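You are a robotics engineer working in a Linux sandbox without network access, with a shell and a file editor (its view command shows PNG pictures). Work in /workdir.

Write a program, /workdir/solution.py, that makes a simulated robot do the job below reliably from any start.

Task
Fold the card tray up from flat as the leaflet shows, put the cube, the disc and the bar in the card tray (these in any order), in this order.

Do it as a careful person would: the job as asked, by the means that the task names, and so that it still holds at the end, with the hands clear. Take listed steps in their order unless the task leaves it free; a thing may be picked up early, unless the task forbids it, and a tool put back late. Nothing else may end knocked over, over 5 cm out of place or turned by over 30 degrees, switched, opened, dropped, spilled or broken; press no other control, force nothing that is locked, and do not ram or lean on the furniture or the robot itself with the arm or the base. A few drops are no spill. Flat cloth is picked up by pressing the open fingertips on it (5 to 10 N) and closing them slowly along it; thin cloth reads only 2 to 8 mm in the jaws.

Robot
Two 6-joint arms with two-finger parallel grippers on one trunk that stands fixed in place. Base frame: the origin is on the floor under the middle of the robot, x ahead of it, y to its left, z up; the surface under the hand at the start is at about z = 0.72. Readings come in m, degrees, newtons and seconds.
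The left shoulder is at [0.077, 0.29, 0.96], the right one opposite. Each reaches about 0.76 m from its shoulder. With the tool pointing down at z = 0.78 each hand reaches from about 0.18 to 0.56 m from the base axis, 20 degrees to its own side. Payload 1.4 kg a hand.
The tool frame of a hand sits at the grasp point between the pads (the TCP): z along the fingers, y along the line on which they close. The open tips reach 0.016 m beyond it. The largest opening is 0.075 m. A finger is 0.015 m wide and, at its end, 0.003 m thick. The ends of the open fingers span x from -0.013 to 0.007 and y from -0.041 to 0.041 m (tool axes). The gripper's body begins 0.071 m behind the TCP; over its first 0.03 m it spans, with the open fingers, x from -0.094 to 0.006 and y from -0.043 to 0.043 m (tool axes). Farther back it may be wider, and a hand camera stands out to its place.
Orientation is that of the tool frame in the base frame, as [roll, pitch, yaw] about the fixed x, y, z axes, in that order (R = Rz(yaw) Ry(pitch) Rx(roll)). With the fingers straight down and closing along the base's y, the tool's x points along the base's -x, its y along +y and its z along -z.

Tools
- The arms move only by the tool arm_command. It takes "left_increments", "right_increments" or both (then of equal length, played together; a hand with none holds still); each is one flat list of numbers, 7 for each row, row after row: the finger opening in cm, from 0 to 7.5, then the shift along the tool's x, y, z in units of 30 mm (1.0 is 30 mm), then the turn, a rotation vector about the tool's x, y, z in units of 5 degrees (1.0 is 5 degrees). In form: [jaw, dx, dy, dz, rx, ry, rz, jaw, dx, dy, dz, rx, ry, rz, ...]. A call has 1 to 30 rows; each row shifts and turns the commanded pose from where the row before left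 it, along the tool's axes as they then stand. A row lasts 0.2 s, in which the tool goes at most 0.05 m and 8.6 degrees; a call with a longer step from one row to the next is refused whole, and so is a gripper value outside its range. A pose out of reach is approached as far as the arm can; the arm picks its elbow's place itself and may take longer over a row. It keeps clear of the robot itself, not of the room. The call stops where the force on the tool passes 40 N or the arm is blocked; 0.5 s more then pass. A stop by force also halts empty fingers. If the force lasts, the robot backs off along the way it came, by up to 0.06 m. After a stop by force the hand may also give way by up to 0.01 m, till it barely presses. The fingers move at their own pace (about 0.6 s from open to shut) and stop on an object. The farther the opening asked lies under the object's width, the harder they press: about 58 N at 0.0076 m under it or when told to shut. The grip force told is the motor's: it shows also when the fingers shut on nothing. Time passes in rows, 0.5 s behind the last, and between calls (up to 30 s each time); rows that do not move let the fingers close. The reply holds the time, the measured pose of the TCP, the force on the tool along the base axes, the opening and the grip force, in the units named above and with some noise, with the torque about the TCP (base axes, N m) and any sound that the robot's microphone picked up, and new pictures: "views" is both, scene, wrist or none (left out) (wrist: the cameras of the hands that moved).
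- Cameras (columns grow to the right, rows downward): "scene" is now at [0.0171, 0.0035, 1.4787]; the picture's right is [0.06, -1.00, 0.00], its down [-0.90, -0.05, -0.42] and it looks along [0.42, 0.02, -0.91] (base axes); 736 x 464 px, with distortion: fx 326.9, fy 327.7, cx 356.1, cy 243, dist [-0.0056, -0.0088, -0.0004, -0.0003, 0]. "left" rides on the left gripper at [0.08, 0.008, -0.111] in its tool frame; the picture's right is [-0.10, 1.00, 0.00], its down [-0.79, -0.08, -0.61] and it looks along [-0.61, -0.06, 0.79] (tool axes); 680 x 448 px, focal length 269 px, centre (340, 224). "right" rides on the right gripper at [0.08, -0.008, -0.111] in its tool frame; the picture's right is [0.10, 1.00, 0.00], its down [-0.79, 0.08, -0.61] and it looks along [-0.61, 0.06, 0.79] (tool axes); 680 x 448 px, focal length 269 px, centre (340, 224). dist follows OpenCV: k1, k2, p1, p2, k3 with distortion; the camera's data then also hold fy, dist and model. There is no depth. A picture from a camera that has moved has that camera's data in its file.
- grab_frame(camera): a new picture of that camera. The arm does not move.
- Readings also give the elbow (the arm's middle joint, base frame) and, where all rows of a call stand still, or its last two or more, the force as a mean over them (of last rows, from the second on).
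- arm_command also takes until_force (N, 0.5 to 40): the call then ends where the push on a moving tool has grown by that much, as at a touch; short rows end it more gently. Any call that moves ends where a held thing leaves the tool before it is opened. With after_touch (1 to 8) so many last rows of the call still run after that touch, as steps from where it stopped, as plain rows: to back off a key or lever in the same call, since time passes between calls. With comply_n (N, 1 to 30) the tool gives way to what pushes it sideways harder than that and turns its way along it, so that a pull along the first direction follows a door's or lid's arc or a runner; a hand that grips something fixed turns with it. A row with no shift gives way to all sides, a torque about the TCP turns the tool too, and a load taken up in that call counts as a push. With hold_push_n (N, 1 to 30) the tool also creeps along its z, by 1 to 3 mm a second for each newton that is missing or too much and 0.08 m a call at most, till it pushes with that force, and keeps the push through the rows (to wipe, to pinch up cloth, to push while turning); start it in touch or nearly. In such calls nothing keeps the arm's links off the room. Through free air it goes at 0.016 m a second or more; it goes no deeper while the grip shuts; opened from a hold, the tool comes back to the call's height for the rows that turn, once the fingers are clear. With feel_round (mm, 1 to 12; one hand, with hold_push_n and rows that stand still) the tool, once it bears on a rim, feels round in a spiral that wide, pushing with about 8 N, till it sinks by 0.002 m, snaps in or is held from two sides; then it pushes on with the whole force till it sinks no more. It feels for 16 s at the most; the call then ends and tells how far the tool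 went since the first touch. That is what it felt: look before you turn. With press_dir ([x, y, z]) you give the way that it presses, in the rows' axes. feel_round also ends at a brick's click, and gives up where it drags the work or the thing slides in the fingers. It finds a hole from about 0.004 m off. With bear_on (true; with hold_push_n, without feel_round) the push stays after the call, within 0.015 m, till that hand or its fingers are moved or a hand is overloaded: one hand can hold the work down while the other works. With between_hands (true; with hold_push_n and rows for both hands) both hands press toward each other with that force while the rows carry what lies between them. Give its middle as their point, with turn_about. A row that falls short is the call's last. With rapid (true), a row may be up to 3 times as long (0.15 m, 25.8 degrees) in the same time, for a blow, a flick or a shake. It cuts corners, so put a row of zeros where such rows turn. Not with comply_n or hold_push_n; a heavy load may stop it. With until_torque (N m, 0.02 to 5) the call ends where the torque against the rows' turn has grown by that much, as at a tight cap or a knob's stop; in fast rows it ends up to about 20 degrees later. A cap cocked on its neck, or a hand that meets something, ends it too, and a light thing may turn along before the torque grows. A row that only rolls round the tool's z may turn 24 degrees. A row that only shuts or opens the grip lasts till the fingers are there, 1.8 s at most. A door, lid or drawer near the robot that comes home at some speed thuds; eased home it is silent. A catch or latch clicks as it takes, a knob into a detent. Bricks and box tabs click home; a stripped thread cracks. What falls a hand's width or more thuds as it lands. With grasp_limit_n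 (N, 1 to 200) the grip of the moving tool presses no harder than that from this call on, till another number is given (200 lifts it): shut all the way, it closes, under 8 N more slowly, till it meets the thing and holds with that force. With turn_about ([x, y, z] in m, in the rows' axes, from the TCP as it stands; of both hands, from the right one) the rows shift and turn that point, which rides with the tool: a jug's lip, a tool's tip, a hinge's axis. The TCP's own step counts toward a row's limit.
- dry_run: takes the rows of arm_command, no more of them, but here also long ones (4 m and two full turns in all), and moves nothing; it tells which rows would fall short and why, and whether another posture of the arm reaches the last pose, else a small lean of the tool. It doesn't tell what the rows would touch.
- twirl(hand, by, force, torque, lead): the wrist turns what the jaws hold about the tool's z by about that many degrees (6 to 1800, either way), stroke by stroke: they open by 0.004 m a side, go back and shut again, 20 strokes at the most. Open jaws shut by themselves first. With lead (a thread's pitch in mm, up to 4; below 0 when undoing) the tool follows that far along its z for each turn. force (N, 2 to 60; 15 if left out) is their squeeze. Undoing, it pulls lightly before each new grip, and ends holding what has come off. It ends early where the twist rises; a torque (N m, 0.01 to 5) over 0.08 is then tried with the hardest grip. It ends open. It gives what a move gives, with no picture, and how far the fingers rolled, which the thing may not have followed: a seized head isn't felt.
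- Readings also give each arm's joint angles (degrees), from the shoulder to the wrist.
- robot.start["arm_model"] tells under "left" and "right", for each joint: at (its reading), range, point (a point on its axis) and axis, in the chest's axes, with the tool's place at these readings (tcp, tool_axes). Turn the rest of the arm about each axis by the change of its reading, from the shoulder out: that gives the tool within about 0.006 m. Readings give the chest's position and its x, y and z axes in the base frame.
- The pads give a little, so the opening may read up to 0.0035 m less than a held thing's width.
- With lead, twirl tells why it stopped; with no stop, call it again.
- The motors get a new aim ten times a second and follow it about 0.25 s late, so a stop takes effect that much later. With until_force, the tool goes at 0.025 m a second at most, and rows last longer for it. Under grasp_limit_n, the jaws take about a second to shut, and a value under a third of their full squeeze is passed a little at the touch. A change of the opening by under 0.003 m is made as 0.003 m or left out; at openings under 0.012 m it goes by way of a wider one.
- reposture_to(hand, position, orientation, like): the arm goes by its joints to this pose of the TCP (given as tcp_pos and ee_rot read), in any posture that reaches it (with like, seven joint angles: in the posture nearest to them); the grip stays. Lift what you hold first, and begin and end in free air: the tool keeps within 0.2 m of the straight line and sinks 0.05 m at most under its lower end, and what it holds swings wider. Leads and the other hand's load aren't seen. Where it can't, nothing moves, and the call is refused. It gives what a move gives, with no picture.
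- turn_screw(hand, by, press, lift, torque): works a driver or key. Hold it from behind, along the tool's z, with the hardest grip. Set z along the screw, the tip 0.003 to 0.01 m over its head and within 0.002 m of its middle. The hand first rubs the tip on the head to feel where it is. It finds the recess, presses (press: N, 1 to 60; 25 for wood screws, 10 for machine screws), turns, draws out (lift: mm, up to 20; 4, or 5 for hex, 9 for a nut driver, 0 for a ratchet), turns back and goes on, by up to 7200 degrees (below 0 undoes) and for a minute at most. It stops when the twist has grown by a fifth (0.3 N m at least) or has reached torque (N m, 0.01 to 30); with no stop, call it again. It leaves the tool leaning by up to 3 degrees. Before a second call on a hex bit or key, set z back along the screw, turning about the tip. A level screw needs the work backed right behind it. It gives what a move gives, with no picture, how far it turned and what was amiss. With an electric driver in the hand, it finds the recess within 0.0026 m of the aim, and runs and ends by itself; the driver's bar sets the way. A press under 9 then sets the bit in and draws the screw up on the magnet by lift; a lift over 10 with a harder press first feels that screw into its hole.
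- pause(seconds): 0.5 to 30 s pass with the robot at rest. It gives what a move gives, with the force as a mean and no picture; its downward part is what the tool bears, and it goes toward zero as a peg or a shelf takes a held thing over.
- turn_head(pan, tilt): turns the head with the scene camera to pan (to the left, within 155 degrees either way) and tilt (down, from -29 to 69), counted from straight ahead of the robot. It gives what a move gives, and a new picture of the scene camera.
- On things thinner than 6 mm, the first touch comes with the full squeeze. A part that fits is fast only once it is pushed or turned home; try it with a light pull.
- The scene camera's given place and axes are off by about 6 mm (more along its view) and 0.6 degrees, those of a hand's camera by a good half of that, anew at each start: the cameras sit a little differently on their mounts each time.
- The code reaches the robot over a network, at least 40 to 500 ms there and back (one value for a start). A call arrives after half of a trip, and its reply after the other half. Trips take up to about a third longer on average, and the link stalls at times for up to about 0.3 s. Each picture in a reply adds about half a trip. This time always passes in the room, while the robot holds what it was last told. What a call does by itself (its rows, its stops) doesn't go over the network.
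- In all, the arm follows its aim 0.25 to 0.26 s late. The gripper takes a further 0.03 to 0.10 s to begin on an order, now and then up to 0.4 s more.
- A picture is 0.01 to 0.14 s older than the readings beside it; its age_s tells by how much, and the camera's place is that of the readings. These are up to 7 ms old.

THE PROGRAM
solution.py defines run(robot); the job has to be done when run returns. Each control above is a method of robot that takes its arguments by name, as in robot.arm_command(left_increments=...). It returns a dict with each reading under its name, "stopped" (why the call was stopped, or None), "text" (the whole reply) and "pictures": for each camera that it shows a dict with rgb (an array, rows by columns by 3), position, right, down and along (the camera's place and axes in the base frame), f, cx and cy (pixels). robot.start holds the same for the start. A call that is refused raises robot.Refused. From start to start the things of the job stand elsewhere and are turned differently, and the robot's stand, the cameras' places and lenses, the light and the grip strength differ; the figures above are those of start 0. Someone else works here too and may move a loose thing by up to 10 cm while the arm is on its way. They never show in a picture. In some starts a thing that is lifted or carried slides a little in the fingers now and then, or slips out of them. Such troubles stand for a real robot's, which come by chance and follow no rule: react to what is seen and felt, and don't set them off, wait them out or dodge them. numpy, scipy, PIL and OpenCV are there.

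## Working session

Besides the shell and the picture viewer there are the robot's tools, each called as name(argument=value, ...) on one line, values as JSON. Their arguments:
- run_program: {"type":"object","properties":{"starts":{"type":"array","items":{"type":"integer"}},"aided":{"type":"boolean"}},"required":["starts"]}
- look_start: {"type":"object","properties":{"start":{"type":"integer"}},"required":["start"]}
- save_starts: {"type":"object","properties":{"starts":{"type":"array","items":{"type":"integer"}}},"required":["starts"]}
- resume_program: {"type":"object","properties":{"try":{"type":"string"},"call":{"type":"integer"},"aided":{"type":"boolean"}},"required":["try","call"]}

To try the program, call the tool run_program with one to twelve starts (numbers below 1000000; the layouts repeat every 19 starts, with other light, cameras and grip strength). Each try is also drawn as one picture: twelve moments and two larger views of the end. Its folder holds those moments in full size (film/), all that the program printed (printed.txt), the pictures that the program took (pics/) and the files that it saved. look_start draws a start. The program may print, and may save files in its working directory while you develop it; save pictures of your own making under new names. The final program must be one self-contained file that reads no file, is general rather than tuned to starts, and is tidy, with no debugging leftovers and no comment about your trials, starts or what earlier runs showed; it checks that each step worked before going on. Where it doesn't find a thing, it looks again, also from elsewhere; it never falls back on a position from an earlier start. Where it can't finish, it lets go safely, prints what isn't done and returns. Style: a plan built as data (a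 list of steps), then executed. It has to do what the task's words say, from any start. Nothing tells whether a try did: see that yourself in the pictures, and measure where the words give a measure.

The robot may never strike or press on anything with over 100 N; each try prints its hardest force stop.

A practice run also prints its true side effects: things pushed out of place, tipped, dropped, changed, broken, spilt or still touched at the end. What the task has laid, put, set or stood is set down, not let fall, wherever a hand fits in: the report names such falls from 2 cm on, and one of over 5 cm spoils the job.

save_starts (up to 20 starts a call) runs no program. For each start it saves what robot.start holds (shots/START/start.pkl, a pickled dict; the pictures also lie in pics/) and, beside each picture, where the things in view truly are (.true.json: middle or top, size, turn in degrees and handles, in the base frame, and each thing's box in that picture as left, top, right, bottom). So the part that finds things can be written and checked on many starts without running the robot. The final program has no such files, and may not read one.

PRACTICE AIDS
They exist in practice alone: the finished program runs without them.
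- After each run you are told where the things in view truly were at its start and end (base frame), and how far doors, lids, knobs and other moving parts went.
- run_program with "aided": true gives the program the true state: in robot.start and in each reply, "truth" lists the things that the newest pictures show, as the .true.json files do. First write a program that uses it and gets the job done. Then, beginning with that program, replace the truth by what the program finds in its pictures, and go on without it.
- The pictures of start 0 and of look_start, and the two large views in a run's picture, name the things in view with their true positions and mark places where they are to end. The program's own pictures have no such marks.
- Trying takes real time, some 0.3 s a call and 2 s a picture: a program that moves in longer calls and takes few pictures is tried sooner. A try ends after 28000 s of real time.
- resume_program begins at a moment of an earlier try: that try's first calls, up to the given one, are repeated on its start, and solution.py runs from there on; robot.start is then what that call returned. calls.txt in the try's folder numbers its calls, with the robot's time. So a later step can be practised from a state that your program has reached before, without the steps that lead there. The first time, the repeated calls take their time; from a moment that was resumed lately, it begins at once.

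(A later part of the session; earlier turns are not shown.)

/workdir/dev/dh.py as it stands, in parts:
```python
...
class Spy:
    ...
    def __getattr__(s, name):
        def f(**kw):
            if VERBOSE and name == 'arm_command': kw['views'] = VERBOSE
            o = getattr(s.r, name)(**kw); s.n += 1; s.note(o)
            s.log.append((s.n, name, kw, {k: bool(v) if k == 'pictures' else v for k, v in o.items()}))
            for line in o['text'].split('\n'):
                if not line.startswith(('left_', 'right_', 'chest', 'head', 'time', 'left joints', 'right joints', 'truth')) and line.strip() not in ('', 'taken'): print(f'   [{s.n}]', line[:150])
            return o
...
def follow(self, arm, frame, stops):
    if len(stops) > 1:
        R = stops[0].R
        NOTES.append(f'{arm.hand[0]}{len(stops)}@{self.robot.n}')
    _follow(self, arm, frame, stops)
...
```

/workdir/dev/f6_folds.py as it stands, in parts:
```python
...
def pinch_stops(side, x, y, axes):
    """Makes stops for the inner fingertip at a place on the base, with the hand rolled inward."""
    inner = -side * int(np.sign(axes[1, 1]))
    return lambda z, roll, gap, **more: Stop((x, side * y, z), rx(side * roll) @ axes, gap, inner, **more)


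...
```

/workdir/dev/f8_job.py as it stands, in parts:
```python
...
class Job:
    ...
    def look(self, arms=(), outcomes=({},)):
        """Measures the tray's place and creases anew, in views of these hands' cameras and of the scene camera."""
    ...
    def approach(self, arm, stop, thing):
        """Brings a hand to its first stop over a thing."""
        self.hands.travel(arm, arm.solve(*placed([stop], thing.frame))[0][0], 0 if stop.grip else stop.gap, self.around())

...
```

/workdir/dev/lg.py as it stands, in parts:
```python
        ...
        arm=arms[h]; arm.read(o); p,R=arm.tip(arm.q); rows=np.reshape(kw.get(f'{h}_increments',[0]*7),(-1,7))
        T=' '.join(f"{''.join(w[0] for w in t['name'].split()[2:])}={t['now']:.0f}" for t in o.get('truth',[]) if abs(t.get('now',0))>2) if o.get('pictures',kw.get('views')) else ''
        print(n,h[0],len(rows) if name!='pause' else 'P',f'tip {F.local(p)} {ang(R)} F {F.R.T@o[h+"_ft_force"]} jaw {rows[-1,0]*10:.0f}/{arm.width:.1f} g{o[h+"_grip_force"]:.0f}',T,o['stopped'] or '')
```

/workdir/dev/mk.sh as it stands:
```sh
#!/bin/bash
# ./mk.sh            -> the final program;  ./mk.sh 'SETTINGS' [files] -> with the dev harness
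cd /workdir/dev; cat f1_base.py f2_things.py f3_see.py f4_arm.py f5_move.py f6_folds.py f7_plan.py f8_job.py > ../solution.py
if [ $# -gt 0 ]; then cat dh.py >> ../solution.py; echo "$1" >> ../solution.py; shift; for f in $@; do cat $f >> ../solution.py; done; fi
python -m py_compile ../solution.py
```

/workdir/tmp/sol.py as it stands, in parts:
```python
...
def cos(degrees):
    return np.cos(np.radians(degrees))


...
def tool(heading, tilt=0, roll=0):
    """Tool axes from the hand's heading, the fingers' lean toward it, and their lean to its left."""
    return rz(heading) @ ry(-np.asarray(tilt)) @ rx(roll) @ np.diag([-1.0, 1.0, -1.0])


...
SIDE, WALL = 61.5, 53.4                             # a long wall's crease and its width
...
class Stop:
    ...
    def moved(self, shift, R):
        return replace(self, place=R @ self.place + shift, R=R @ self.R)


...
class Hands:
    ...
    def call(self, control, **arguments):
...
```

```bash
cd /workdir/dev; sed -i "s|'right joints', 'truth')) and|'right joints', 'truth', 'stops so far')) and|" dh.py; sed -i "s|if o.get('pictures',kw.get('views')) else ''|if o.get('pictures') else ''|" lg.py; python lg.py 058 43 54; python lg.py 058 57 72
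```

```text
43 r 11 tip [ 1.8 84.9 83.7] h-180 t5 r4 F [ 4.1 -1.1  0.6] jaw 74/75.1 g0  
45 r 11 tip [ 1.7 85.5  0.2] h-180 t5 r4 F [ 3.1 -0.6 16.8] jaw 74/74.8 g0  
46 r 2 tip [ 2.8 86.4 -1.2] h180 t4 r3 F [ 0.  -2.2 29.4] jaw 74/74.5 g0  
47 r 4 tip [ 1.4 88.   0.2] h-180 t4 r2 F [-2.5  1.3  6.5] jaw 60/61.5 g4  stopped in row 2 (right hand): the force on the tool passed its limit at 40 N (the readings are from after the stop); the commanded pose is now the measured one
48 r 5 tip [ 1.5 84.5  1. ] h180 t4 r3 F [-2.3 -1.5  8. ] jaw 75/74.8 g0  
49 r 11 tip [  9.2  92.2 126.3] h180 t5 r3 F [ 0.6 -1.3 -2.9] jaw 75/75.1 g0  
50 l 5 tip [  -8.9 -392.   237.3] h150 t11 r1 F [0.4 0.3 0.9] jaw 75/75.1 g0  
51 l 3 tip [  -8.1 -392.1  236.4] h150 t11 r1 F [-1.4  0.1  0.6] jaw 75/75.1 g0  
52 r 10 tip [166.1 233.7 238.6] h137 t13 r0 F [-2.1  1.1  1.9] jaw 75/75.1 g0  
53 r 10 tip [ 41.6  36.8 128.9] h115 t-10 r19 F [0.6 0.2 1.8] jaw 75/75.1 g0  
57 r 11 tip [ 3.5 85.5 80.2] h180 t4 r4 F [4.8 0.1 1. ] jaw 74/75.1 g0  
59 r 11 tip [ 2.7 86.2 -0.7] h180 t4 r3 F [ 0.6 -2.1 23.9] jaw 74/74.8 g0  
60 r 1 tip [ 2.7 86.5 -0.9] h180 t4 r3 F [ 1.3 -1.1 27. ] jaw 74/74.8 g0  
61 r 4 tip [ 2.9 88.4 -1.2] h180 t4 r3 F [-2.2  0.8 22.8] jaw 60/61.2 g4  
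62 r 1 tip [ 4.4 88.5 -1.7] h180 t4 r3 F [-1.7  0.1 26.8] jaw 60/61.2 g3  
63 r 5 tip [ 2.9 87.4  3.5] h-179 t4 r-6 F [-2.4  5.  24.8] jaw 58/60.6 g14 bw=10 
64 r 5 tip [ 2.9 86.6  9.2] h-178 t4 r-17 F [ 0.3  2.6 21.2] jaw 57/58.0 g9 bw=22 
65 r 1 tip [ 3.1 86.9  8.9] h-178 t4 r-17 F [ 0.6  1.2 27.3] jaw 57/58.0 g9 bw=22 
66 r 4 tip [ 1.6 85.8 13. ] h-176 t3 r-27 F [ 0.6 -1.5 19.2] jaw 55/55.7 g0 bw=6 
67 r 1 tip [ 3.2 86.3 12.6] h-176 t3 r-27 F [-0.5 -2.9 26.6] jaw 55/55.7 g0 bw=6 
68 r 4 tip [ 1.6 82.5 16. ] h-175 t2 r-36 F [ 0.6 -3.9 18.9] jaw 54/51.9 g0 bw=6 
69 r 1 tip [ 2.6 82.7 15.6] h-175 t2 r-37 F [-1.2 -5.8 23. ] jaw 54/51.9 g0 bw=6 
70 r P tip [ 2.7 83.9 15.5] h-175 t2 r-37 F [-1.3 -5.6 21.8] jaw 0/51.9 g0  
71 r 10 tip [-0.4 87.3 81.4] h179 t5 r-2 F [-4.3 -0.3 -1.1] jaw 74/73.7 g0 bw=6 
72 r 12 tip [ 42.3  38.3 127.7] h115 t-10 r19 F [-4.8  0.3 -0.2] jaw 75/73.7 g0 bw=6 
```

```bash
cd /workdir; ls runs/058_start0/pics | tr '\n' ' '; cat runs/058_start0/calls.txt | tr '\n' ';'; cat dev/mont.py | head -20
```

```text
054_scene.json 054_scene.png 055_right.json 055_right.png 056_right.json 056_right.png 057_right.json 057_right.png 059_right.json 059_right.png 060_right.json 060_right.png 061_right.json 061_right.png 062_right.json 062_right.png 064_left.json 064_left.png 065_left.json 065_left.png 066_right.json 066_right.png 068_right.json 068_right.png 069_right.json 069_right.png 070_right.json 070_right.png 072_scene.json 072_scene.png 073_right.json 073_right.png 074_right.json 074_right.png 075_right.json 075_right.png 077_right.json 077_right.png 078_right.json 078_right.png 079_right.json 079_right.png 080_right.json 080_right.png 082_right.json 082_right.png 083_right.json 083_right.png 084_right.json 084_right.png 085_right.json 085_right.png 086_right.json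 086_right.png 088_right.json 088_right.png 091_right.json 091_right.png 092_right.json 092_right.png 093_right.json 093_right.png 094_right.json 094_right.png 096_scene.json 096_scene.png 1 2.1 s arm_command;2 4.2 s arm_command;3 5.9 s arm_command;4 8.6 s arm_command;5 9.9 s turn_head;6 10.2 s grab_frame;7 10.9 s grab_frame;8 16.1 s arm_command;9 16.3 s grab_frame;10 19.0 s arm_command;11 19.2 s grab_frame;12 23.0 s arm_command;13 23.2 s grab_frame;14 25.5 s arm_command;15 25.7 s grab_frame;16 27.8 s arm_command;17 27.9 s grab_frame;18 31.8 s arm_command;19 32.0 s grab_frame;20 35.0 s arm_command;21 35.2 s grab_frame;22 37.7 s arm_command;23 37.9 s grab_frame;24 41.1 s arm_command;25 44.9 s arm_command;26 45.0 s grab_frame;27 47.1 s arm_command;28 47.3 s grab_frame;29 50.5 s arm_command;30 50.7 s grab_frame;31 53.8 s arm_command;32 54.0 s grab_frame;33 56.2 s arm_command;34 56.4 s grab_frame;35 59.4 s arm_command;36 59.6 s grab_frame;37 62.5 s arm_command;38 62.7 s grab_frame;39 64.9 s arm_command;40 65.1 s grab_frame;41 70.4 s arm_command;42 70.6 s grab_frame;43 73.7 s arm_command;44 74.0 s grab_frame;45 77.0 s arm_command;46 78.2 s arm_command;47 79.2 s arm_command;48 81.3 s arm_command;49 84.2 s arm_command;50 86.0 s arm_command;51 87.5 s arm_command;52 90.3 s arm_command;53 93.1 s arm_command;54 93.4 s grab_frame;55 96.2 s arm_command;56 96.5 s grab_frame;57 100.0 s arm_command;58 100.2 s grab_frame;59 103.2 s arm_command;60 104.2 s arm_command;61 106.0 s arm_command;62 107.0 s arm_command;63 109.0 s arm_command;64 110.8 s arm_command;65 111.8 s arm_command;66 113.3 s arm_command;67 114.3 s arm_command;68 116.5 s arm_command;69 117.5 s arm_command;70 138.2 s pause;71 140.9 s arm_command;72 144.2 s arm_command;73 144.4 s grab_frame;74 147.3 s arm_command;75 147.6 s grab_frame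;import sys
from PIL import Image, ImageDraw
def mont(files, out, cols=2, scale=1.0, crop=None):
    ims=[]
    for f in files:
        im=Image.open(f).convert('RGB')
        if crop: im=im.crop(crop)
        im=im.resize((int(im.width*scale),int(im.height*scale)),Image.LANCZOS)
        ImageDraw.Draw(im).text((4,4),f.split('/')[-1],fill=(255,255,0)); ims.append(im)
    w=max(i.width for i in ims); h=max(i.height for i in ims)
    W=Image.new('RGB',(w*cols,h*((len(ims)+cols-1)//cols)))
    for j,im in enumerate(ims): W.paste(im,((j%cols)*w,(j//cols)*h))
    W.save(out)
if __name__=='__main__':
    import argparse
    a=argparse.ArgumentParser(); a.add_argument('files',nargs='+'); a.add_argument('-c',type=int,default=2); a.add_argument('-s',type=float,default=1); a.add_argument('-o',default='/workdir/tmp/a.png'); a.add_argument('--crop',default=None)
    a=a.parse_args(); mont(a.files,a.o,a.c,a.s,tuple(map(int,a.crop.split(','))) if a.crop else None)
```

```bash
cd /workdir/dev; cat > x1.py <<'EOF'
def experiment(job):
    arm=job.arms[0]; H=job.hands; F=job.tray.frame
    for side in (1,-1):
        axes=tool(180,5); width=WALL*cos(4)
        at,tight=(pinch_stops(side,0,y,axes) for y in (SIDE+width-69,SIDE-8))
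        job.approach(arm,at(85,-3,74),job.tray)
        H.follow(arm,F,[at(9,-3,74,pace=14,rest=1),at(-3,-3,74,pace=3,press=18)])
        for g in (71,68,65,62): H.follow(arm,F,[at(-6,-3,g)])
        for r in range(-3,35,3):
            H.follow(arm,F,[tight(-3-0*r,r,59-(r+3)/37*(6.5 if side==1 else 12),press=0,pace=30).moved((0,0,-7),np.eye(3))])
        H.follow(arm,F,[at(1,34,74,rest=3),at(15,34,74),at(85,0,74)])
EOF
./mk.sh 'RESUME="057_start0/state_42.pkl"; VERBOSE="wrist"' x1.py
```

```text
(no output)
```

resume_program(try="057_start0", call=42, aided=true)

```text
start 0: the program ran to its end; ended at 129 s after 42 calls; force stops 0; side effects: none; picture: runs/059_start0/film.png
truly, at the start (base frame, m): card tray middle [0.326, -0.109, 0.721], turned -165.0 degrees; cube middle [0.438, 0.164, 0.736], turned 66.0 degrees; card tray inside top [0.327, -0.113, 0.723], turned -165.0 degrees; disc middle [0.531, 0.146, 0.73], turned 163.0 degrees; bar middle [0.557, 0.08, 0.729], turned 144.0 degrees; card tray front wall middle [0.303, -0.024, 0.721], turned to 0.0 degrees (shut 90.0, open 0.0); card tray back wall middle [0.348, -0.195, 0.721], turned to 0.0 degrees (shut 90.0, open 0.0); card tray right outer wall middle [0.205, -0.141, 0.721], turned to 0.0 degrees (shut 90.0, open 0.0); card tray left outer wall middle [0.446, -0.077, 0.721], turned to 0.0 degrees (shut 90.0, open 0.0); card tray right front ear middle [0.185, -0.057, 0.721], turned to 0.0 degrees (shut 90.0, open 0.0); card tray left front ear middle [0.421, 0.006, 0.721], turned to 0.0 degrees (shut 90.0, open 0.0); card tray right wall top middle [0.176, -0.149, 0.721], turned to 0.0 degrees (shut 90.0, open 0.0); card tray left wall top middle [0.475, -0.07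, 0.721], turned to 0.0 degrees (shut 90.0, open 0.0); card tray right back ear middle [0.23, -0.225, 0.721], turned to 0.0 degrees (shut 90.0, open 0.0); card tray left back ear middle [0.466, -0.162, 0.721], turned to 0.0 degrees (shut 90.0, open 0.0); card tray right inner wall middle [0.147, -0.157, 0.721], turned to 0.0 degrees (shut 90.0, open 0.0)
truly, at the end (base frame, m): card tray middle [0.327, -0.115, 0.721], turned -166.0 degrees; cube middle [0.438, 0.164, 0.736], turned 66.0 degrees; card tray inside top [0.328, -0.119, 0.723], turned -166.0 degrees; disc middle [0.531, 0.146, 0.73], turned 163.0 degrees; bar middle [0.557, 0.08, 0.729], turned 144.0 degrees; card tray front wall middle [0.306, -0.03, 0.725], turned to 6.6 degrees (shut 90.0, open 0.0); card tray left front ear middle [0.425, -0.002, 0.724], turned to 0.1 degrees (shut 90.0, open 0.0); card tray right front ear middle [0.188, -0.06, 0.724], turned to 0.1 degrees (shut 90.0, open 0.0); card tray left outer wall middle [0.448, -0.085, 0.722], turned to 0.1 degrees (shut 90.0, open 0.0); card tray right outer wall middle [0.206, -0.145, 0.722], turned to 0.1 degrees (shut 90.0, open 0.0); card tray left wall top middle [0.477, -0.078, 0.722], turned to -0.0 degrees (shut 90.0, open 0.0); card tray back wall middle [0.348, -0.201, 0.724], turned to 5.6 degrees (shut 90.0, open 0.0); card tray right wall top middle [0.177, -0.152, 0.722], turned to -0.0 degrees (shut 90.0, open 0.0); card tray left inner wall middle [0.506, -0.071, 0.722], turned to -0.0 degrees (shut 90.0, open 0.0); card tray right inner wall middle [0.148, -0.159, 0.722], turned to -0.0 degrees (shut 90.0, open 0.0); card tray left back ear middle [0.466, -0.17, 0.724], turned to 0.3 degrees (shut 90.0, open 0.0)
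truly, parts that move: card tray front wall turns from 90 (shut) to 0 (open) degrees: 0 at the start, 0 to 26.6 on the way, 6.6 at the end; card tray back wall turns from 90 (shut) to 0 (open) degrees: 0 at the start, 0 to 23.8 on the way, 5.6 at the end; card tray right outer wall turns from 90 (shut) to 0 (open) degrees: 0 at the start, 0 to 0.2 on the way, 0.1 at the end; card tray left outer wall turns from 90 (shut) to 0 (open) degrees: 0 at the start, 0 to 0.4 on the way, 0.1 at the end; card tray right front ear turns from 90 (shut) to 0 (open) degrees: 0 at the start, 0 to 0.1 on the way, 0.1 at the end; card tray left front ear turns from 90 (shut) to 0 (open) degrees: 0 at the start, 0 to 0.1 on the way, 0.1 at the end; card tray right wall top turns from 90 (shut) to 0 (open) degrees: 0 at the start, 0 to 0 on the way, -0 at the end; card tray left wall top turns from 90 (shut) to 0 (open) degrees: 0 at the start, 0 to 0 on the way, -0 at the end
```

```bash
cd /workdir/dev; python lg.py 059 43 90
```

```text
43 r 11 tip [ 1.8 84.8 84.4] h-180 t5 r3 F [ 3.8 -0.6  0.4] jaw 74/75.1 g0  
44 r 11 tip [ 0.9 85.4 -0.1] h-180 t5 r3 F [ 3.6 -0.4 13.4] jaw 74/74.8 g0  
45 r 1 tip [ 1.2 85.9 -0.7] h180 t5 r2 F [ 2.  -0.7 17.8] jaw 74/74.8 g0  
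46 r 1 tip [ 1.3 84.8 -0.7] h-180 t5 r2 F [-2.8  0.7 19. ] jaw 71/71.3 g3  
47 r 1 tip [ 1.4 84.5 -0.9] h-180 t4 r2 F [ 1.2  0.4 22.1] jaw 68/68.7 g3  
48 r 1 tip [ 1.8 83.9 -1. ] h-180 t5 r2 F [-2.7  4.7 21.6] jaw 65/66.1 g8  
49 r 1 tip [ 1.6 83.4 -0.7] h-180 t5 r2 F [-3.2  7.5 19.8] jaw 62/65.3 g17  
50 r 1 tip [ 3.4 85.3 -2.7] h-180 t4 r2 F [ 0.6  0.5 30.7] jaw 59/60.6 g8  
51 r 1 tip [ 3.3 85.2 -1.1] h-180 t4 r1 F [-0.4  5.9 27.7] jaw 58/60.6 g8  
52 r 1 tip [ 1.5 84.9  1.1] h-179 t4 r-3 F [-0.   6.1 28.2] jaw 58/60.6 g8 bw=6 
53 r 1 tip [ 2.2 85.   2.8] h-179 t4 r-6 F [-2.   3.8 26.3] jaw 57/60.3 g16 bw=9 
54 r 1 tip [ 1.9 84.2  4.4] h-179 t4 r-9 F [-0.6  3.2 26.5] jaw 57/60.0 g14 bw=13 
55 r 1 tip [ 2.  84.   6.2] h-179 t4 r-12 F [ 0.5  1.4 28.1] jaw 56/59.7 g13 bw=17 
56 r 1 tip [ 1.5 84.7  8. ] h-178 t4 r-16 F [ 0.4  2.  25.6] jaw 56/57.7 g11 bw=20 
57 r 1 tip [ 1.4 83.9  9.5] h-178 t4 r-19 F [-0.2  0.6 23.7] jaw 55/57.4 g9 bw=24 
58 r 1 tip [ 0.8 83.9 10.4] h-177 t4 r-22 F [-0.1 -1.8 22.3] jaw 55/55.1 g0 bw=6 
59 r 1 tip [ 0.4 83.3 12.4] h-176 t4 r-25 F [-0.8 -3.1 20.5] jaw 54/55.4 g0 bw=6 
60 r 1 tip [ 0.2 82.8 13.5] h-176 t3 r-28 F [-1.2 -3.1 19.3] jaw 54/55.4 g0 bw=6 
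61 r 1 tip [-0.2 81.4 14.7] h-175 t3 r-32 F [ 0.9 -2.4 16.9] jaw 53/51.9 g0 bw=6 
62 r 1 tip [ 0.  80.6 15.6] h-175 t3 r-35 F [ 1.  -2.  16.1] jaw 53/51.9 g0 bw=6 
63 r 10 tip [-0.8 88.9 83.6] h179 t5 r-2 F [-4.6 -1.3 -1.8] jaw 74/73.7 g0 bw=6 
64 r 7 tip [ -0.1 -84.3  82.4] h-179 t5 r-3 F [4.6 3.3 0.7] jaw 74/73.7 g0 bw=6 
65 r 11 tip [  1.6 -84.2  -0.1] h-179 t5 r-3 F [ 1.1  2.7 10.4] jaw 74/73.7 g0 bw=6 
66 r 2 tip [  2.3 -84.5  -1. ] h-179 t4 r-3 F [ 2.1  3.8 17.4] jaw 74/73.4 g0 bw=6 
67 r 1 tip [  2.4 -84.4  -1. ] h-180 t4 r-3 F [-1.4  0.8 14.6] jaw 71/73.7 g0 bw=6 
68 r 1 tip [  1.5 -83.5  -1.3] h-180 t4 r-2 F [-2.9 -1.2 15.3] jaw 68/67.9 g2 bw=6 
69 r 1 tip [  1.3 -82.6  -1.2] h-180 t4 r-2 F [-3.1 -2.4 14.7] jaw 65/65.5 g4 bw=6 
70 r 1 tip [  1.  -82.7  -1.4] h-180 t5 r-2 F [-2.9 -4.1 15.7] jaw 62/62.6 g5 bw=6 
71 r 1 tip [  1.9 -85.6  -1.9] h-180 t4 r-3 F [ 1.2  2.2 22.5] jaw 59/59.2 g5 bw=6 
72 r 1 tip [  1.1 -84.1  -0.9] h-180 t5 r-1 F [-2.3 -3.9 20.5] jaw 58/59.2 g3 fw=2 bw=6 
73 r 1 tip [  1.4 -83.8   0.8] h180 t4 r3 F [-1.8 -3.1 21.9] jaw 57/58.9 g17 fw=6 bw=6 
74 r 1 tip [  1.5 -83.5   2.1] h179 t4 r5 F [-1.8 -3.1 23.8] jaw 56/58.6 g15 fw=9 bw=6 
75 r 1 tip [  1.6 -83.1   4.1] h179 t4 r9 F [-1.8 -1.5 24.1] jaw 55/58.3 g16 fw=13 bw=6 
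76 r 1 tip [  1.4 -84.1   5.5] h179 t4 r12 F [-2.8  0.2 24. ] jaw 54/56.3 g11 fw=16 bw=6 
77 r 1 tip [  1.7 -84.5   7.3] h179 t4 r16 F [-0.5  1.2 22.5] jaw 53/54.8 g9 fw=20 bw=6 
78 r 1 tip [  2.2 -85.3   9. ] h179 t4 r20 F [-1.7  1.6 23.2] jaw 52/53.1 g8 fw=24 bw=6 
79 r 1 tip [  2.  -84.9  10.3] h178 t4 r23 F [-1.5  2.1 22.3] jaw 51/52.8 g7 fw=27 bw=6 
80 r 1 tip [  1.6 -86.1  11.5] h177 t3 r27 F [-1.4  3.  16.9] jaw 50/49.3 g0 fw=7 bw=6 
81 r 1 tip [  1.4 -85.3  12.8] h177 t3 r30 F [-2.2  2.8 16.4] jaw 49/49.3 g0 fw=7 bw=6 
82 r 1 tip [  0.8 -84.5  13.9] h177 t3 r33 F [ 2.   1.8 13.5] jaw 48/49.3 g0 fw=7 bw=6 
83 r 1 tip [  0.7 -82.9  14.2] h176 t3 r36 F [ 0.8  0.9 11.5] jaw 47/45.8 g0 fw=7 bw=6 
84 r 10 tip [ -4.4 -92.3  86.3] h-179 t6 r2 F [4.9 2.5 0.8] jaw 74/73.9 g0 fw=7 bw=6 
```

```bash
cd /workdir/dev; cat > x1.py <<'EOF'
def experiment(job):
    arm=job.arms[0]; H=job.hands; F=job.tray.frame
    for side,lead,closing in ((1,16,3.2),(-1,26,6.4)):
        axes=tool(180,5); width=WALL*cos(4)
        at=pinch_stops(side,0,SIDE+width-69,axes)
        job.approach(arm,at(85,-3,74),job.tray)
        H.follow(arm,F,[at(9,-3,74,pace=14,rest=1),at(-3,-3,74,pace=3,press=18)])
        tight=lambda k: pinch_stops(side,0,SIDE-10-lead*k,axes)
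        H.follow(arm,F,[at(-7,-3,g) for g in (71,68,65)]+[tight(0.3)(-7,-3,62),tight(0.6)(-7,-3,61),tight(1)(-8,-3,61)])
        for r in range(0,37,4):
            H.follow(arm,F,[tight(1)(-10-r/12,r,61-closing*(r+3)/37,pace=30)])
        H.follow(arm,F,[at(1,34,74,rest=3),at(15,34,74),at(85,0,74)])
        job.look()
        F=job.tray.frame
EOF
./mk.sh 'RESUME="057_start0/state_42.pkl"; VERBOSE="wrist"' x1.py
```

```text
(no output)
```

resume_program(try="057_start0", call=42, aided=true)

```text
start 0: the program ran to its end; ended at 109 s after 22 calls; force stops 1, the hardest at 40 N; side effects: lab tray is still touched; lab tray front is still touched; picture: runs/060_start0/film.png
truly, at the start (base frame, m): card tray middle [0.326, -0.109, 0.721], turned -165.0 degrees; cube middle [0.438, 0.164, 0.736], turned 66.0 degrees; card tray inside top [0.327, -0.113, 0.723], turned -165.0 degrees; disc middle [0.531, 0.146, 0.73], turned 163.0 degrees; bar middle [0.557, 0.08, 0.729], turned 144.0 degrees; card tray front wall middle [0.303, -0.024, 0.721], turned to 0.0 degrees (shut 90.0, open 0.0); card tray back wall middle [0.348, -0.195, 0.721], turned to 0.0 degrees (shut 90.0, open 0.0); card tray right outer wall middle [0.205, -0.141, 0.721], turned to 0.0 degrees (shut 90.0, open 0.0); card tray left outer wall middle [0.446, -0.077, 0.721], turned to 0.0 degrees (shut 90.0, open 0.0); card tray right front ear middle [0.185, -0.057, 0.721], turned to 0.0 degrees (shut 90.0, open 0.0); card tray left front ear middle [0.421, 0.006, 0.721], turned to 0.0 degrees (shut 90.0, open 0.0); card tray right wall top middle [0.176, -0.149, 0.721], turned to 0.0 degrees (shut 90.0, open 0.0); card tray left wall top middle [0.475, -0.07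, 0.721], turned to 0.0 degrees (shut 90.0, open 0.0); card tray right back ear middle [0.23, -0.225, 0.721], turned to 0.0 degrees (shut 90.0, open 0.0); card tray left back ear middle [0.466, -0.162, 0.721], turned to 0.0 degrees (shut 90.0, open 0.0); card tray right inner wall middle [0.147, -0.157, 0.721], turned to 0.0 degrees (shut 90.0, open 0.0)
truly, at the end (base frame, m): card tray middle [0.326, -0.112, 0.721], turned -166.0 degrees; cube middle [0.438, 0.164, 0.736], turned 66.0 degrees; card tray inside top [0.327, -0.116, 0.723], turned -166.0 degrees; disc middle [0.531, 0.146, 0.73], turned 163.0 degrees; bar middle [0.557, 0.08, 0.729], turned 144.0 degrees; card tray front wall middle [0.304, -0.026, 0.723], turned to 4.1 degrees (shut 90.0, open 0.0); card tray left front ear middle [0.423, 0.002, 0.723], turned to 0.2 degrees (shut 90.0, open 0.0); card tray right front ear middle [0.186, -0.058, 0.723], turned to 0.0 degrees (shut 90.0, open 0.0); card tray left outer wall middle [0.447, -0.081, 0.722], turned to 0.4 degrees (shut 90.0, open 0.0); card tray right outer wall middle [0.204, -0.142, 0.722], turned to 0.9 degrees (shut 90.0, open 0.0); card tray back wall middle [0.347, -0.197, 0.722], turned to 1.0 degrees (shut 90.0, open 0.0); card tray left wall top middle [0.476, -0.074, 0.722], turned to -0.0 degrees (shut 90.0, open 0.0); card tray right wall top middle [0.176, -0.15, 0.722], turned to -0.0 degrees (shut 90.0, open 0.0); card tray left inner wall middle [0.504, -0.066, 0.722], turned to -0.0 degrees (shut 90.0, open 0.0); card tray right inner wall middle [0.147, -0.157, 0.723], turned to -0.0 degrees (shut 90.0, open 0.0); card tray left back ear middle [0.465, -0.166, 0.722], turned to 0.2 degrees (shut 90.0, open 0.0)
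truly, parts that move: card tray front wall turns from 90 (shut) to 0 (open) degrees: 0 at the start, 0 to 4.2 on the way, 4.1 at the end; card tray back wall turns from 90 (shut) to 0 (open) degrees: 0 at the start, 0 to 16.8 on the way, 1 at the end; card tray right outer wall turns from 90 (shut) to 0 (open) degrees: 0 at the start, 0 to 0.9 on the way, 0.9 at the end; card tray left outer wall turns from 90 (shut) to 0 (open) degrees: 0 at the start, 0 to 0.4 on the way, 0.4 at the end; card tray right front ear turns from 90 (shut) to 0 (open) degrees: 0 at the start, 0 to 0 on the way, 0 at the end; card tray left front ear turns from 90 (shut) to 0 (open) degrees: 0 at the start, 0 to 0.2 on the way, 0.2 at the end; card tray right wall top turns from 90 (shut) to 0 (open) degrees: 0 at the start, 0 to 0 on the way, -0 at the end; card tray left wall top turns from 90 (shut) to 0 (open) degrees: 0 at the start, 0 to 0 on the way, -0 at the end
   [64] stopped in row 6 (right hand): the force on the tool passed its limit at 40 N (the readings are from after the stop); the commanded pose is now the me

  File "solution.py", line 1578, in experiment
    H.follow(arm,F,[at(-7,-3,g) for g in (71,68,65)]+[tight(0.3)(-7,-3,62),tight(0.6)(-7,-3,61),tight(1)(-8,-3,61)])
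    ~~~~~~~~^^^^^^^^^^^^^^^^^^^^^^^^^^^^^^^^^^^^^^^^^^^^^^^^^^^^^^^^^^^^^^^^^^^^^^^^^^^^^^^^^^^^^^^^^^^^^^^^^^^^^^^^
  File "solution.py", line 1543, in follow
    _follow(self, arm, frame, stops)
    ~~~~~~~^^^^^^^^^^^^^^^^^^^^^^^^^
  File "solution.py", line 787, in follow
    self.play(arm, np.concatenate(rows), stop.grip or FIRM)
    ~~~~~~~~~^^^^^^^^^^^^^^^^^^^^^^^^^^^^^^^^^^^^^^^^^^^^^^
  File "solution.py", line 768, in play
    raise Trouble(f'the {arm.hand} arm was held up: {reply["stopped"] or "out of reach"}')
<run_path>.Trouble: the right arm was held up: stopped in row 6 (right hand): the force on the tool passed its limit at 40 N (the readings are from after the stop); the commanded pose is now the measured one
```

```bash
cd /workdir/dev; python lg.py 060 44 90
```

```text
44 r 11 tip [ 1.2 85.7 -0.1] h-180 t5 r3 F [ 3.9 -0.3 12.3] jaw 74/74.8 g0  
45 r 1 tip [ 1.5 86.1 -0.7] h-180 t4 r2 F [ 2.  -0.6 18. ] jaw 74/74.8 g0  
46 r 6 tip [ 3.2 82.6 -0.6] h-179 t4 r-0 F [-0.9 12.5 30.8] jaw 61/64.4 g17 bw=3 
47 r 1 tip [ 4.1 82.4  0.2] h-179 t4 r-3 F [-0.5 10.2 30.6] jaw 61/64.1 g16 bw=7 
48 r 1 tip [ 3.1 82.2  2.7] h-179 t4 r-7 F [-0.8  9.2 31.1] jaw 60/63.8 g14 bw=12 
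49 r 1 tip [ 2.7 81.5  5.6] h-178 t4 r-11 F [-0.8  7.8 29.5] jaw 60/63.5 g13 bw=17 
50 r 1 tip [ 0.9 79.8  7.8] h-176 t4 r-15 F [-0.4  4.  27.3] jaw 60/58.6 g0  
51 r 1 tip [ 0.9 78.9  9.8] h-176 t3 r-19 F [-0.4  2.1 24.3] jaw 59/58.6 g0  
52 r 1 tip [ 0.9 78.3 12. ] h-175 t3 r-24 F [-0.5  0.9 22.4] jaw 59/58.6 g0  
53 r 1 tip [ 0.4 77.  14.2] h-175 t3 r-28 F [ 0.7  1.2 18.5] jaw 59/58.9 g0  
54 r 1 tip [ 0.2 76.5 16. ] h-174 t3 r-32 F [ 0.4  0.1 17.8] jaw 58/58.9 g0  
55 r 1 tip [ 0.2 74.6 18.1] h-174 t2 r-36 F [ 0.8  2.  14.8] jaw 58/58.9 g0  
56 r 1 tip [ 0.3 73.3 19.9] h-174 t2 r-40 F [ 0.2  1.8 12.8] jaw 58/58.9 g0  
57 r 11 tip [-1.9 87.4 83.9] h179 t5 r-2 F [-2.5 -0.1 -2.7] jaw 74/74.5 g0  
58 r 11 tip [167.5 236.3 239.1] h137 t14 r0 F [-2.3  1.2  1.4] jaw 75/74.5 g0  
60 r 15 tip [  3.  -82.   85.9] h-179 t5 r-3 F [5.1 3.6 0.2] jaw 74/74.5 g0  
61 r 11 tip [  1.4 -82.   -0.1] h-179 t4 r-3 F [ 4.1  4.1 11.3] jaw 74/74.5 g0  
62 r 2 tip [  1.9 -82.1  -1. ] h-179 t4 r-2 F [ 1.2  0.8 14.2] jaw 74/74.5 g0  
63 r 1 tip [  2.3 -82.1  -1.5] h-179 t4 r-2 F [ 1.8  2.8 18.6] jaw 74/74.2 g0  
64 r 6 tip [  0.2 -78.5   1.9] h179 t5 r1 F [3.6 0.1 5. ] jaw 61/62.1 g3 fw=4 stopped in row 6 (right hand): the force on the tool passed its limit at 40 N (the readings are from after the stop); the commanded pose is now the measured one
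```

```bash
cd /workdir; ls runs/060_start0/pics/*.png | xargs -n1 basename | tr '\n' ' '; f=($(ls runs/060_start0/pics/*right.png)); python dev/mont.py ${f[2]} ${f[3]} ${f[4]} ${f[5]} ${f[6]} ${f[7]} -c 2 -s 3 --crop 220,140,440,240
```

```text
055_scene.png 056_right.png 057_right.png 059_right.png 060_right.png 061_right.png 062_right.png 064_right.png 065_right.png 066_right.png 067_right.png 068_right.png 070_right.png 071_right.png 072_right.png 073_right.png 075_right.png 076_scene.png 077_right.png 078_right.png 080_right.png 081_right.png 082_right.png 
```

View /workdir/tmp/a.png

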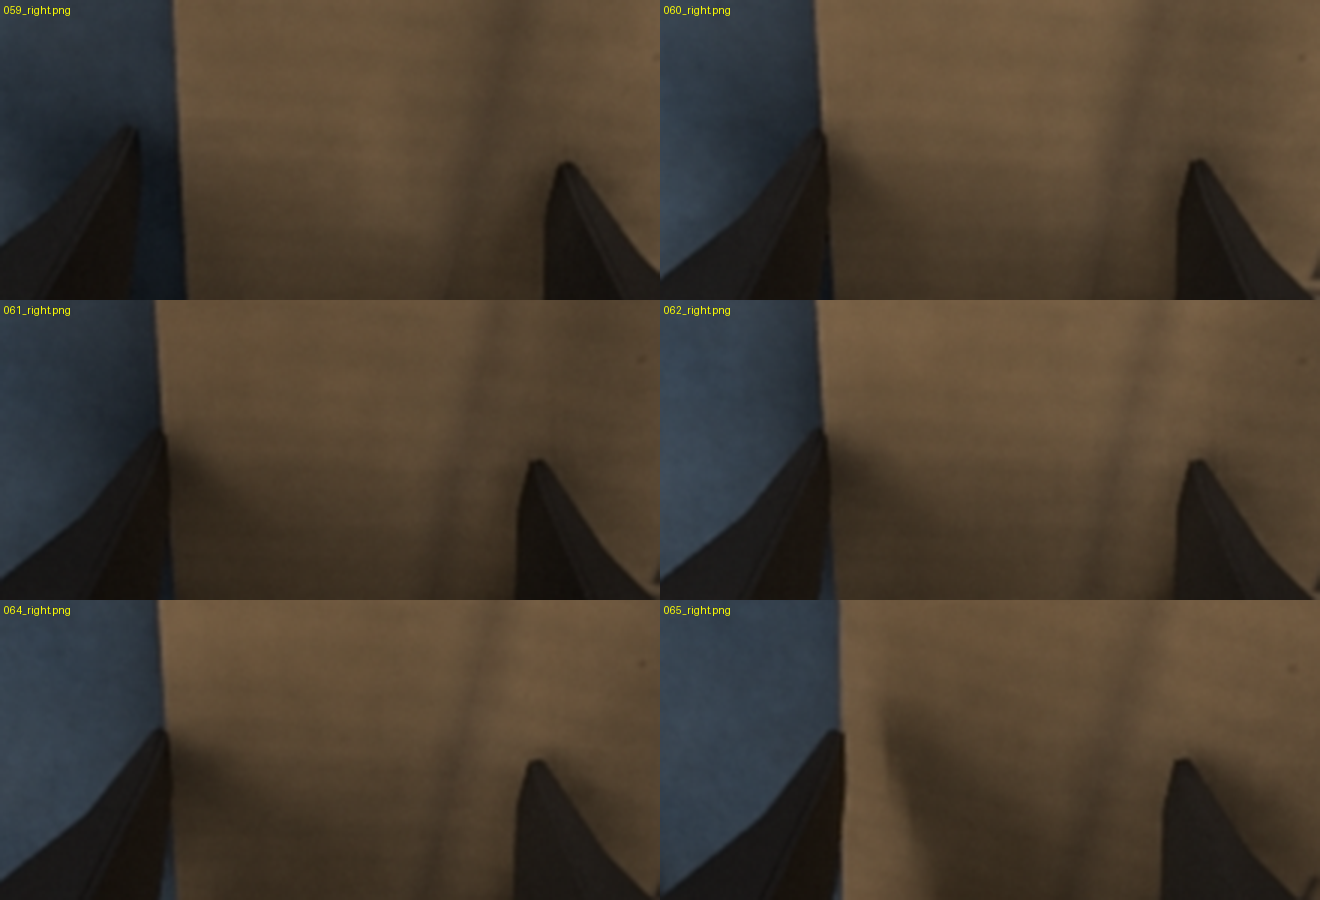

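```bash
cd /workdir/dev; cat > x1.py <<'EOF'
def experiment(job):
    arm=job.arms[0]; H=job.hands; F=job.tray.frame
    for side,closing in ((1,6.4),(-1,9.6)):
        axes=tool(180,5); width=WALL*cos(4)
        at=pinch_stops(side,0,SIDE+width-69,axes); tight=pinch_stops(side,0,SIDE-12,axes)
        job.approach(arm,at(85,-4,74),job.tray)
        H.follow(arm,F,[at(9,-4,74,pace=14,rest=1),at(-3,-4,74,pace=3,press=18)]+[at(-3,-4,g) for g in (71,68,65)]+[tight(-3,-4,62,press=18),
             tight(-3,3,62,pace=7,press=22),tight(-3,11,59,pace=7,press=22,wait=15),tight(-3,0,62,pace=9),at(-1,-3,74,rest=2,press=18)]+[at(-3,-3,g) for g in (71,68,65)]+[tight(-3,-3,62,press=18)])
        for r in range(2,37,4):
            H.follow(arm,F,[tight(-3,r,62-closing*(r+3)/37,pace=30,press=24)],) if 0 else H.follow(arm,F,[tight(-8-r/7,r,62-closing*(r+3)/37,pace=30)])
        H.call('pause',seconds=15)
        H.follow(arm,F,[at(1,34,74,rest=3),at(15,34,74),at(85,0,74)])
        job.look()
        F=job.tray.frame
EOF
./mk.sh 'RESUME="057_start0/state_42.pkl"; VERBOSE="wrist"' x1.py
```

```text
(no output)
```

resume_program(try="057_start0", call=42, aided=true)

```text
start 0: the program ran to its end; ended at 206 s after 50 calls; force stops 0; side effects: none; picture: runs/061_start0/film.png
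truly, at the start (base frame, m): card tray middle [0.326, -0.109, 0.721], turned -165.0 degrees; cube middle [0.438, 0.164, 0.736], turned 66.0 degrees; card tray inside top [0.327, -0.113, 0.723], turned -165.0 degrees; disc middle [0.531, 0.146, 0.73], turned 163.0 degrees; bar middle [0.557, 0.08, 0.729], turned 144.0 degrees; card tray front wall middle [0.303, -0.024, 0.721], turned to 0.0 degrees (shut 90.0, open 0.0); card tray back wall middle [0.348, -0.195, 0.721], turned to 0.0 degrees (shut 90.0, open 0.0); card tray right outer wall middle [0.205, -0.141, 0.721], turned to 0.0 degrees (shut 90.0, open 0.0); card tray left outer wall middle [0.446, -0.077, 0.721], turned to 0.0 degrees (shut 90.0, open 0.0); card tray right front ear middle [0.185, -0.057, 0.721], turned to 0.0 degrees (shut 90.0, open 0.0); card tray left front ear middle [0.421, 0.006, 0.721], turned to 0.0 degrees (shut 90.0, open 0.0); card tray right wall top middle [0.176, -0.149, 0.721], turned to 0.0 degrees (shut 90.0, open 0.0); card tray left wall top middle [0.475, -0.07, 0.721], turned to 0.0 degrees (shut 90.0, open 0.0); card tray right back ear middle [0.23, -0.225, 0.721], turned to 0.0 degrees (shut 90.0, open 0.0); card tray left back ear middle [0.466, -0.162, 0.721], turned to 0.0 degrees (shut 90.0, open 0.0); card tray right inner wall middle [0.147, -0.157, 0.721], turned to 0.0 degrees (shut 90.0, open 0.0)
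truly, at the end (base frame, m): card tray middle [0.326, -0.109, 0.721], turned -165.0 degrees; cube middle [0.438, 0.164, 0.736], turned 66.0 degrees; card tray inside top [0.327, -0.113, 0.723], turned -165.0 degrees; disc middle [0.531, 0.146, 0.73], turned 163.0 degrees; bar middle [0.557, 0.08, 0.729], turned 144.0 degrees; black hose plug middle [0.174, -0.518, 0.727], turned 45.0 degrees; black air hose middle [0.076, -0.421, 0.724]; card tray right back ear middle [0.23, -0.224, 0.722], turned to 0.2 degrees (shut 90.0, open 0.0); red hose plug middle [0.148, -0.558, 0.727], turned 45.0 degrees; red air hose middle [0.043, -0.453, 0.724]; card tray back wall middle [0.349, -0.194, 0.722], turned to 0.1 degrees (shut 90.0, open 0.0); yellow hose plug middle [0.115, -0.592, 0.727], turned 45.0 degrees; yellow air hose middle [0.01, -0.486, 0.724]; card tray right wall top middle [0.176, -0.148, 0.722], turned to -0.0 degrees (shut 90.0, open 0.0); card tray right inner wall middle [0.148, -0.156, 0.722], turned to -0.0 degrees (shut 90.0, open 0.0); card tray right outer wall middle [0.205, -0.141, 0.722], turned to 0.2 degrees (shut 90.0, open 0.0)
truly, parts that move: card tray front wall turns from 90 (shut) to 0 (open) degrees: 0 at the start, 0 to 0.1 on the way, 0.1 at the end; card tray back wall turns from 90 (shut) to 0 (open) degrees: 0 at the start, 0 to 0.1 on the way, 0.1 at the end; card tray right outer wall turns from 90 (shut) to 0 (open) degrees: 0 at the start, 0 to 0.2 on the way, 0.2 at the end; card tray left outer wall turns from 90 (shut) to 0 (open) degrees: 0 at the start, 0 to 0 on the way, 0 at the end; card tray right front ear turns from 90 (shut) to 0 (open) degrees: 0 at the start, 0 to 0.1 on the way, 0.1 at the end; card tray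 left front ear turns from 90 (shut) to 0 (open) degrees: 0 at the start, 0 to 0 on the way, 0 at the end; card tray right wall top turns from 90 (shut) to 0 (open) degrees: 0 at the start, 0 to 0 on the way, -0 at the end; card tray left wall top turns from 90 (shut) to 0 (open) degrees: 0 at the start, 0 to 0 on the way, -0 at the end
```

```bash
cd /workdir/dev; python lg.py 061 44 120
```

```text
44 r 11 tip [ 1.7 85.6  0.2] h180 t5 r4 F [ 3.1 -0.6 16.9] jaw 74/74.8 g0  
45 r 4 tip [ 2.  86.2 -0.6] h-180 t4 r2 F [-3.4  3.7 17. ] jaw 62/61.8 g1  
46 r 3 tip [ 1.1 85.7  2.9] h-178 t5 r-3 F [-0.2  4.8 15. ] jaw 62/61.5 g0  
47 r 1 tip [ 1.6 85.6  2.1] h-178 t4 r-4 F [ 0.6  4.6 22.2] jaw 62/61.2 g0  
48 r 4 tip [ 1.1 83.9  6.6] h-177 t4 r-12 F [ 1.4  3.  17.8] jaw 59/57.7 g0  
49 r 1 tip [ 1.4 84.   6.1] h-177 t4 r-12 F [ 0.5  1.3 22.7] jaw 59/57.7 g0  
50 r P tip [ 1.5 84.   6.1] h-177 t4 r-12 F [ 0.2  1.8 23.7] jaw 0/57.7 g0  
51 r 7 tip [ 2.2 91.  -0.6] h-180 t4 r1 F [-0.7  5.3 22.1] jaw 74/73.9 g0  
52 r 1 tip [ 2.1 90.9 -0.5] h-180 t4 r1 F [-2.7  5.6 20.7] jaw 74/73.9 g0  
53 r 4 tip [ 2. 85. -1.] h-180 t4 r2 F [ 0.4  5.5 24. ] jaw 62/60.9 g0  
54 r 1 tip [ 1.8 85.  -0.6] h-180 t4 r2 F [-1.9  5.1 16. ] jaw 62/60.9 g0  
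55 r 1 tip [ 1.7 84.7  1.1] h-179 t4 r-2 F [ 0.7  5.8 25.9] jaw 61/60.9 g0  
56 r 1 tip [ 1.6 84.6  3.4] h-178 t4 r-6 F [ 0.2  4.1 27.3] jaw 60/60.9 g0  
57 r 1 tip [ 1.3 84.4  5.5] h-177 t4 r-11 F [-0.   1.9 27.4] jaw 60/60.9 g0  
58 r 1 tip [ 2.  84.   7.4] h-177 t3 r-15 F [-0.6  0.3 25.1] jaw 59/60.9 g0  
59 r 1 tip [ 1.1 83.3  9.8] h-176 t4 r-20 F [ 0.3 -0.2 25.2] jaw 58/57.1 g0  
60 r 1 tip [ 1.2 82.7 11.3] h-176 t3 r-24 F [ 0.1 -2.2 25.4] jaw 58/57.1 g0  
61 r 1 tip [ 1.1 81.8 13.5] h-175 t3 r-28 F [-0.7 -3.8 23.4] jaw 57/57.1 g0  
62 r 1 tip [ 0.7 80.4 15.2] h-175 t3 r-32 F [-0.3 -3.5 23.3] jaw 56/57.1 g0  
63 r 1 tip [ 0.6 79.2 17.1] h-174 t2 r-36 F [-0.9 -4.3 21.2] jaw 56/57.1 g0  
64 r P tip [ 0.9 80.2 17.7] h-175 t2 r-37 F [-0.9 -5.  20.6] jaw 0/57.1 g0  
65 r 10 tip [-5.1 87.3 85.2] h179 t6 r-2 F [-4.2 -1.3 -1.6] jaw 74/74.2 g0  
66 r 11 tip [167.1 234.9 239.4] h137 t14 r0 F [-1.8  1.8  1.8] jaw 75/74.2 g0  
68 r 15 tip [  2.4 -85.   82.8] h-180 t5 r-4 F [5.4 3.6 1.7] jaw 74/74.2 g0  
69 r 11 tip [  2.5 -85.4  -0. ] h-180 t5 r-4 F [ 3.9  3.1 12.2] jaw 74/73.9 g0  
70 r 1 tip [  3.1 -86.1  -0.3] h-180 t4 r-4 F [ 2.9  3.5 16.2] jaw 74/73.7 g0  
71 r 4 tip [  2.4 -87.6  -1.2] h-180 t5 r-3 F [ 2.6  1.8 13.9] jaw 62/62.1 g1  
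72 r 1 tip [  2.1 -87.   -1.6] h180 t5 r-3 F [ 2.4  1.9 17. ] jaw 62/62.1 g1  
73 r 4 tip [  1.2 -86.    2.1] h178 t4 r4 F [-1.5 -3.3 16. ] jaw 62/61.5 g0  
74 r 1 tip [  1.6 -85.9   1.6] h178 t4 r4 F [-1.3 -3.3 21.4] jaw 62/61.5 g0  
75 r 4 tip [  2.1 -84.6   5.6] h178 t4 r12 F [-0.1  0.  24.2] jaw 59/58.0 g0  
76 r P tip [  2.4 -85.    5.7] h178 t4 r12 F [-0.1 -0.1 24. ] jaw 0/58.0 g0  
77 r 7 tip [  1.6 -91.2  -1.5] h-180 t5 r-1 F [ 1.1 -2.1 20. ] jaw 74/73.7 g0  
78 r 4 tip [  1.7 -85.9  -1.8] h180 t5 r-2 F [ 1.2 -1.4 22.2] jaw 62/61.8 g0  
79 r 1 tip [  1.7 -85.9  -1.6] h180 t5 r-2 F [-2.8 -4.2 19.1] jaw 62/61.8 g0  
80 r 1 tip [  1.4 -85.8   0.9] h179 t5 r2 F [-1.  -3.1 20. ] jaw 61/61.8 g0  
81 r 1 tip [  1.5 -84.2   3. ] h178 t5 r7 F [-2.  -0.8 21. ] jaw 60/58.6 g0  
82 r 1 tip [  1.9 -84.1   4.9] h178 t4 r11 F [-1.  -1.  24.1] jaw 59/58.6 g0  
83 r 1 tip [  2.3 -84.7   7.2] h178 t4 r15 F [-1.9  0.5 23.1] jaw 58/58.3 g0  
84 r 1 tip [  2.2 -83.    9.2] h177 t3 r20 F [-2.4  2.  24.4] jaw 57/55.1 g0  
85 r 1 tip [  2.  -82.4  11.1] h176 t3 r24 F [-1.4  3.7 25.7] jaw 56/54.8 g0  
86 r 1 tip [  1.9 -81.2  13. ] h176 t3 r28 F [-1.8  5.4 22.8] jaw 54/54.8 g0  
87 r 1 tip [  1.9 -80.2  14.8] h176 t2 r32 F [-1.1  6.8 24.6] jaw 53/54.8 g0  
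88 r 1 tip [  2.  -78.7  16.1] h176 t2 r37 F [-0.9  8.3 22.7] jaw 52/51.3 g0  
89 r P tip [  1.6 -79.8  16.1] h176 t2 r37 F [-0.3  6.8 20.6] jaw 0/51.3 g0  
90 r 10 tip [ -2.6 -90.5  86.4] h-180 t6 r1 F [4.9 3.3 0.2] jaw 74/74.2 g0  
91 r 15 tip [168.9 234.7 240.4] h137 t14 r-0 F [-1.7  1.3  1.2] jaw 75/74.2 g0  
```

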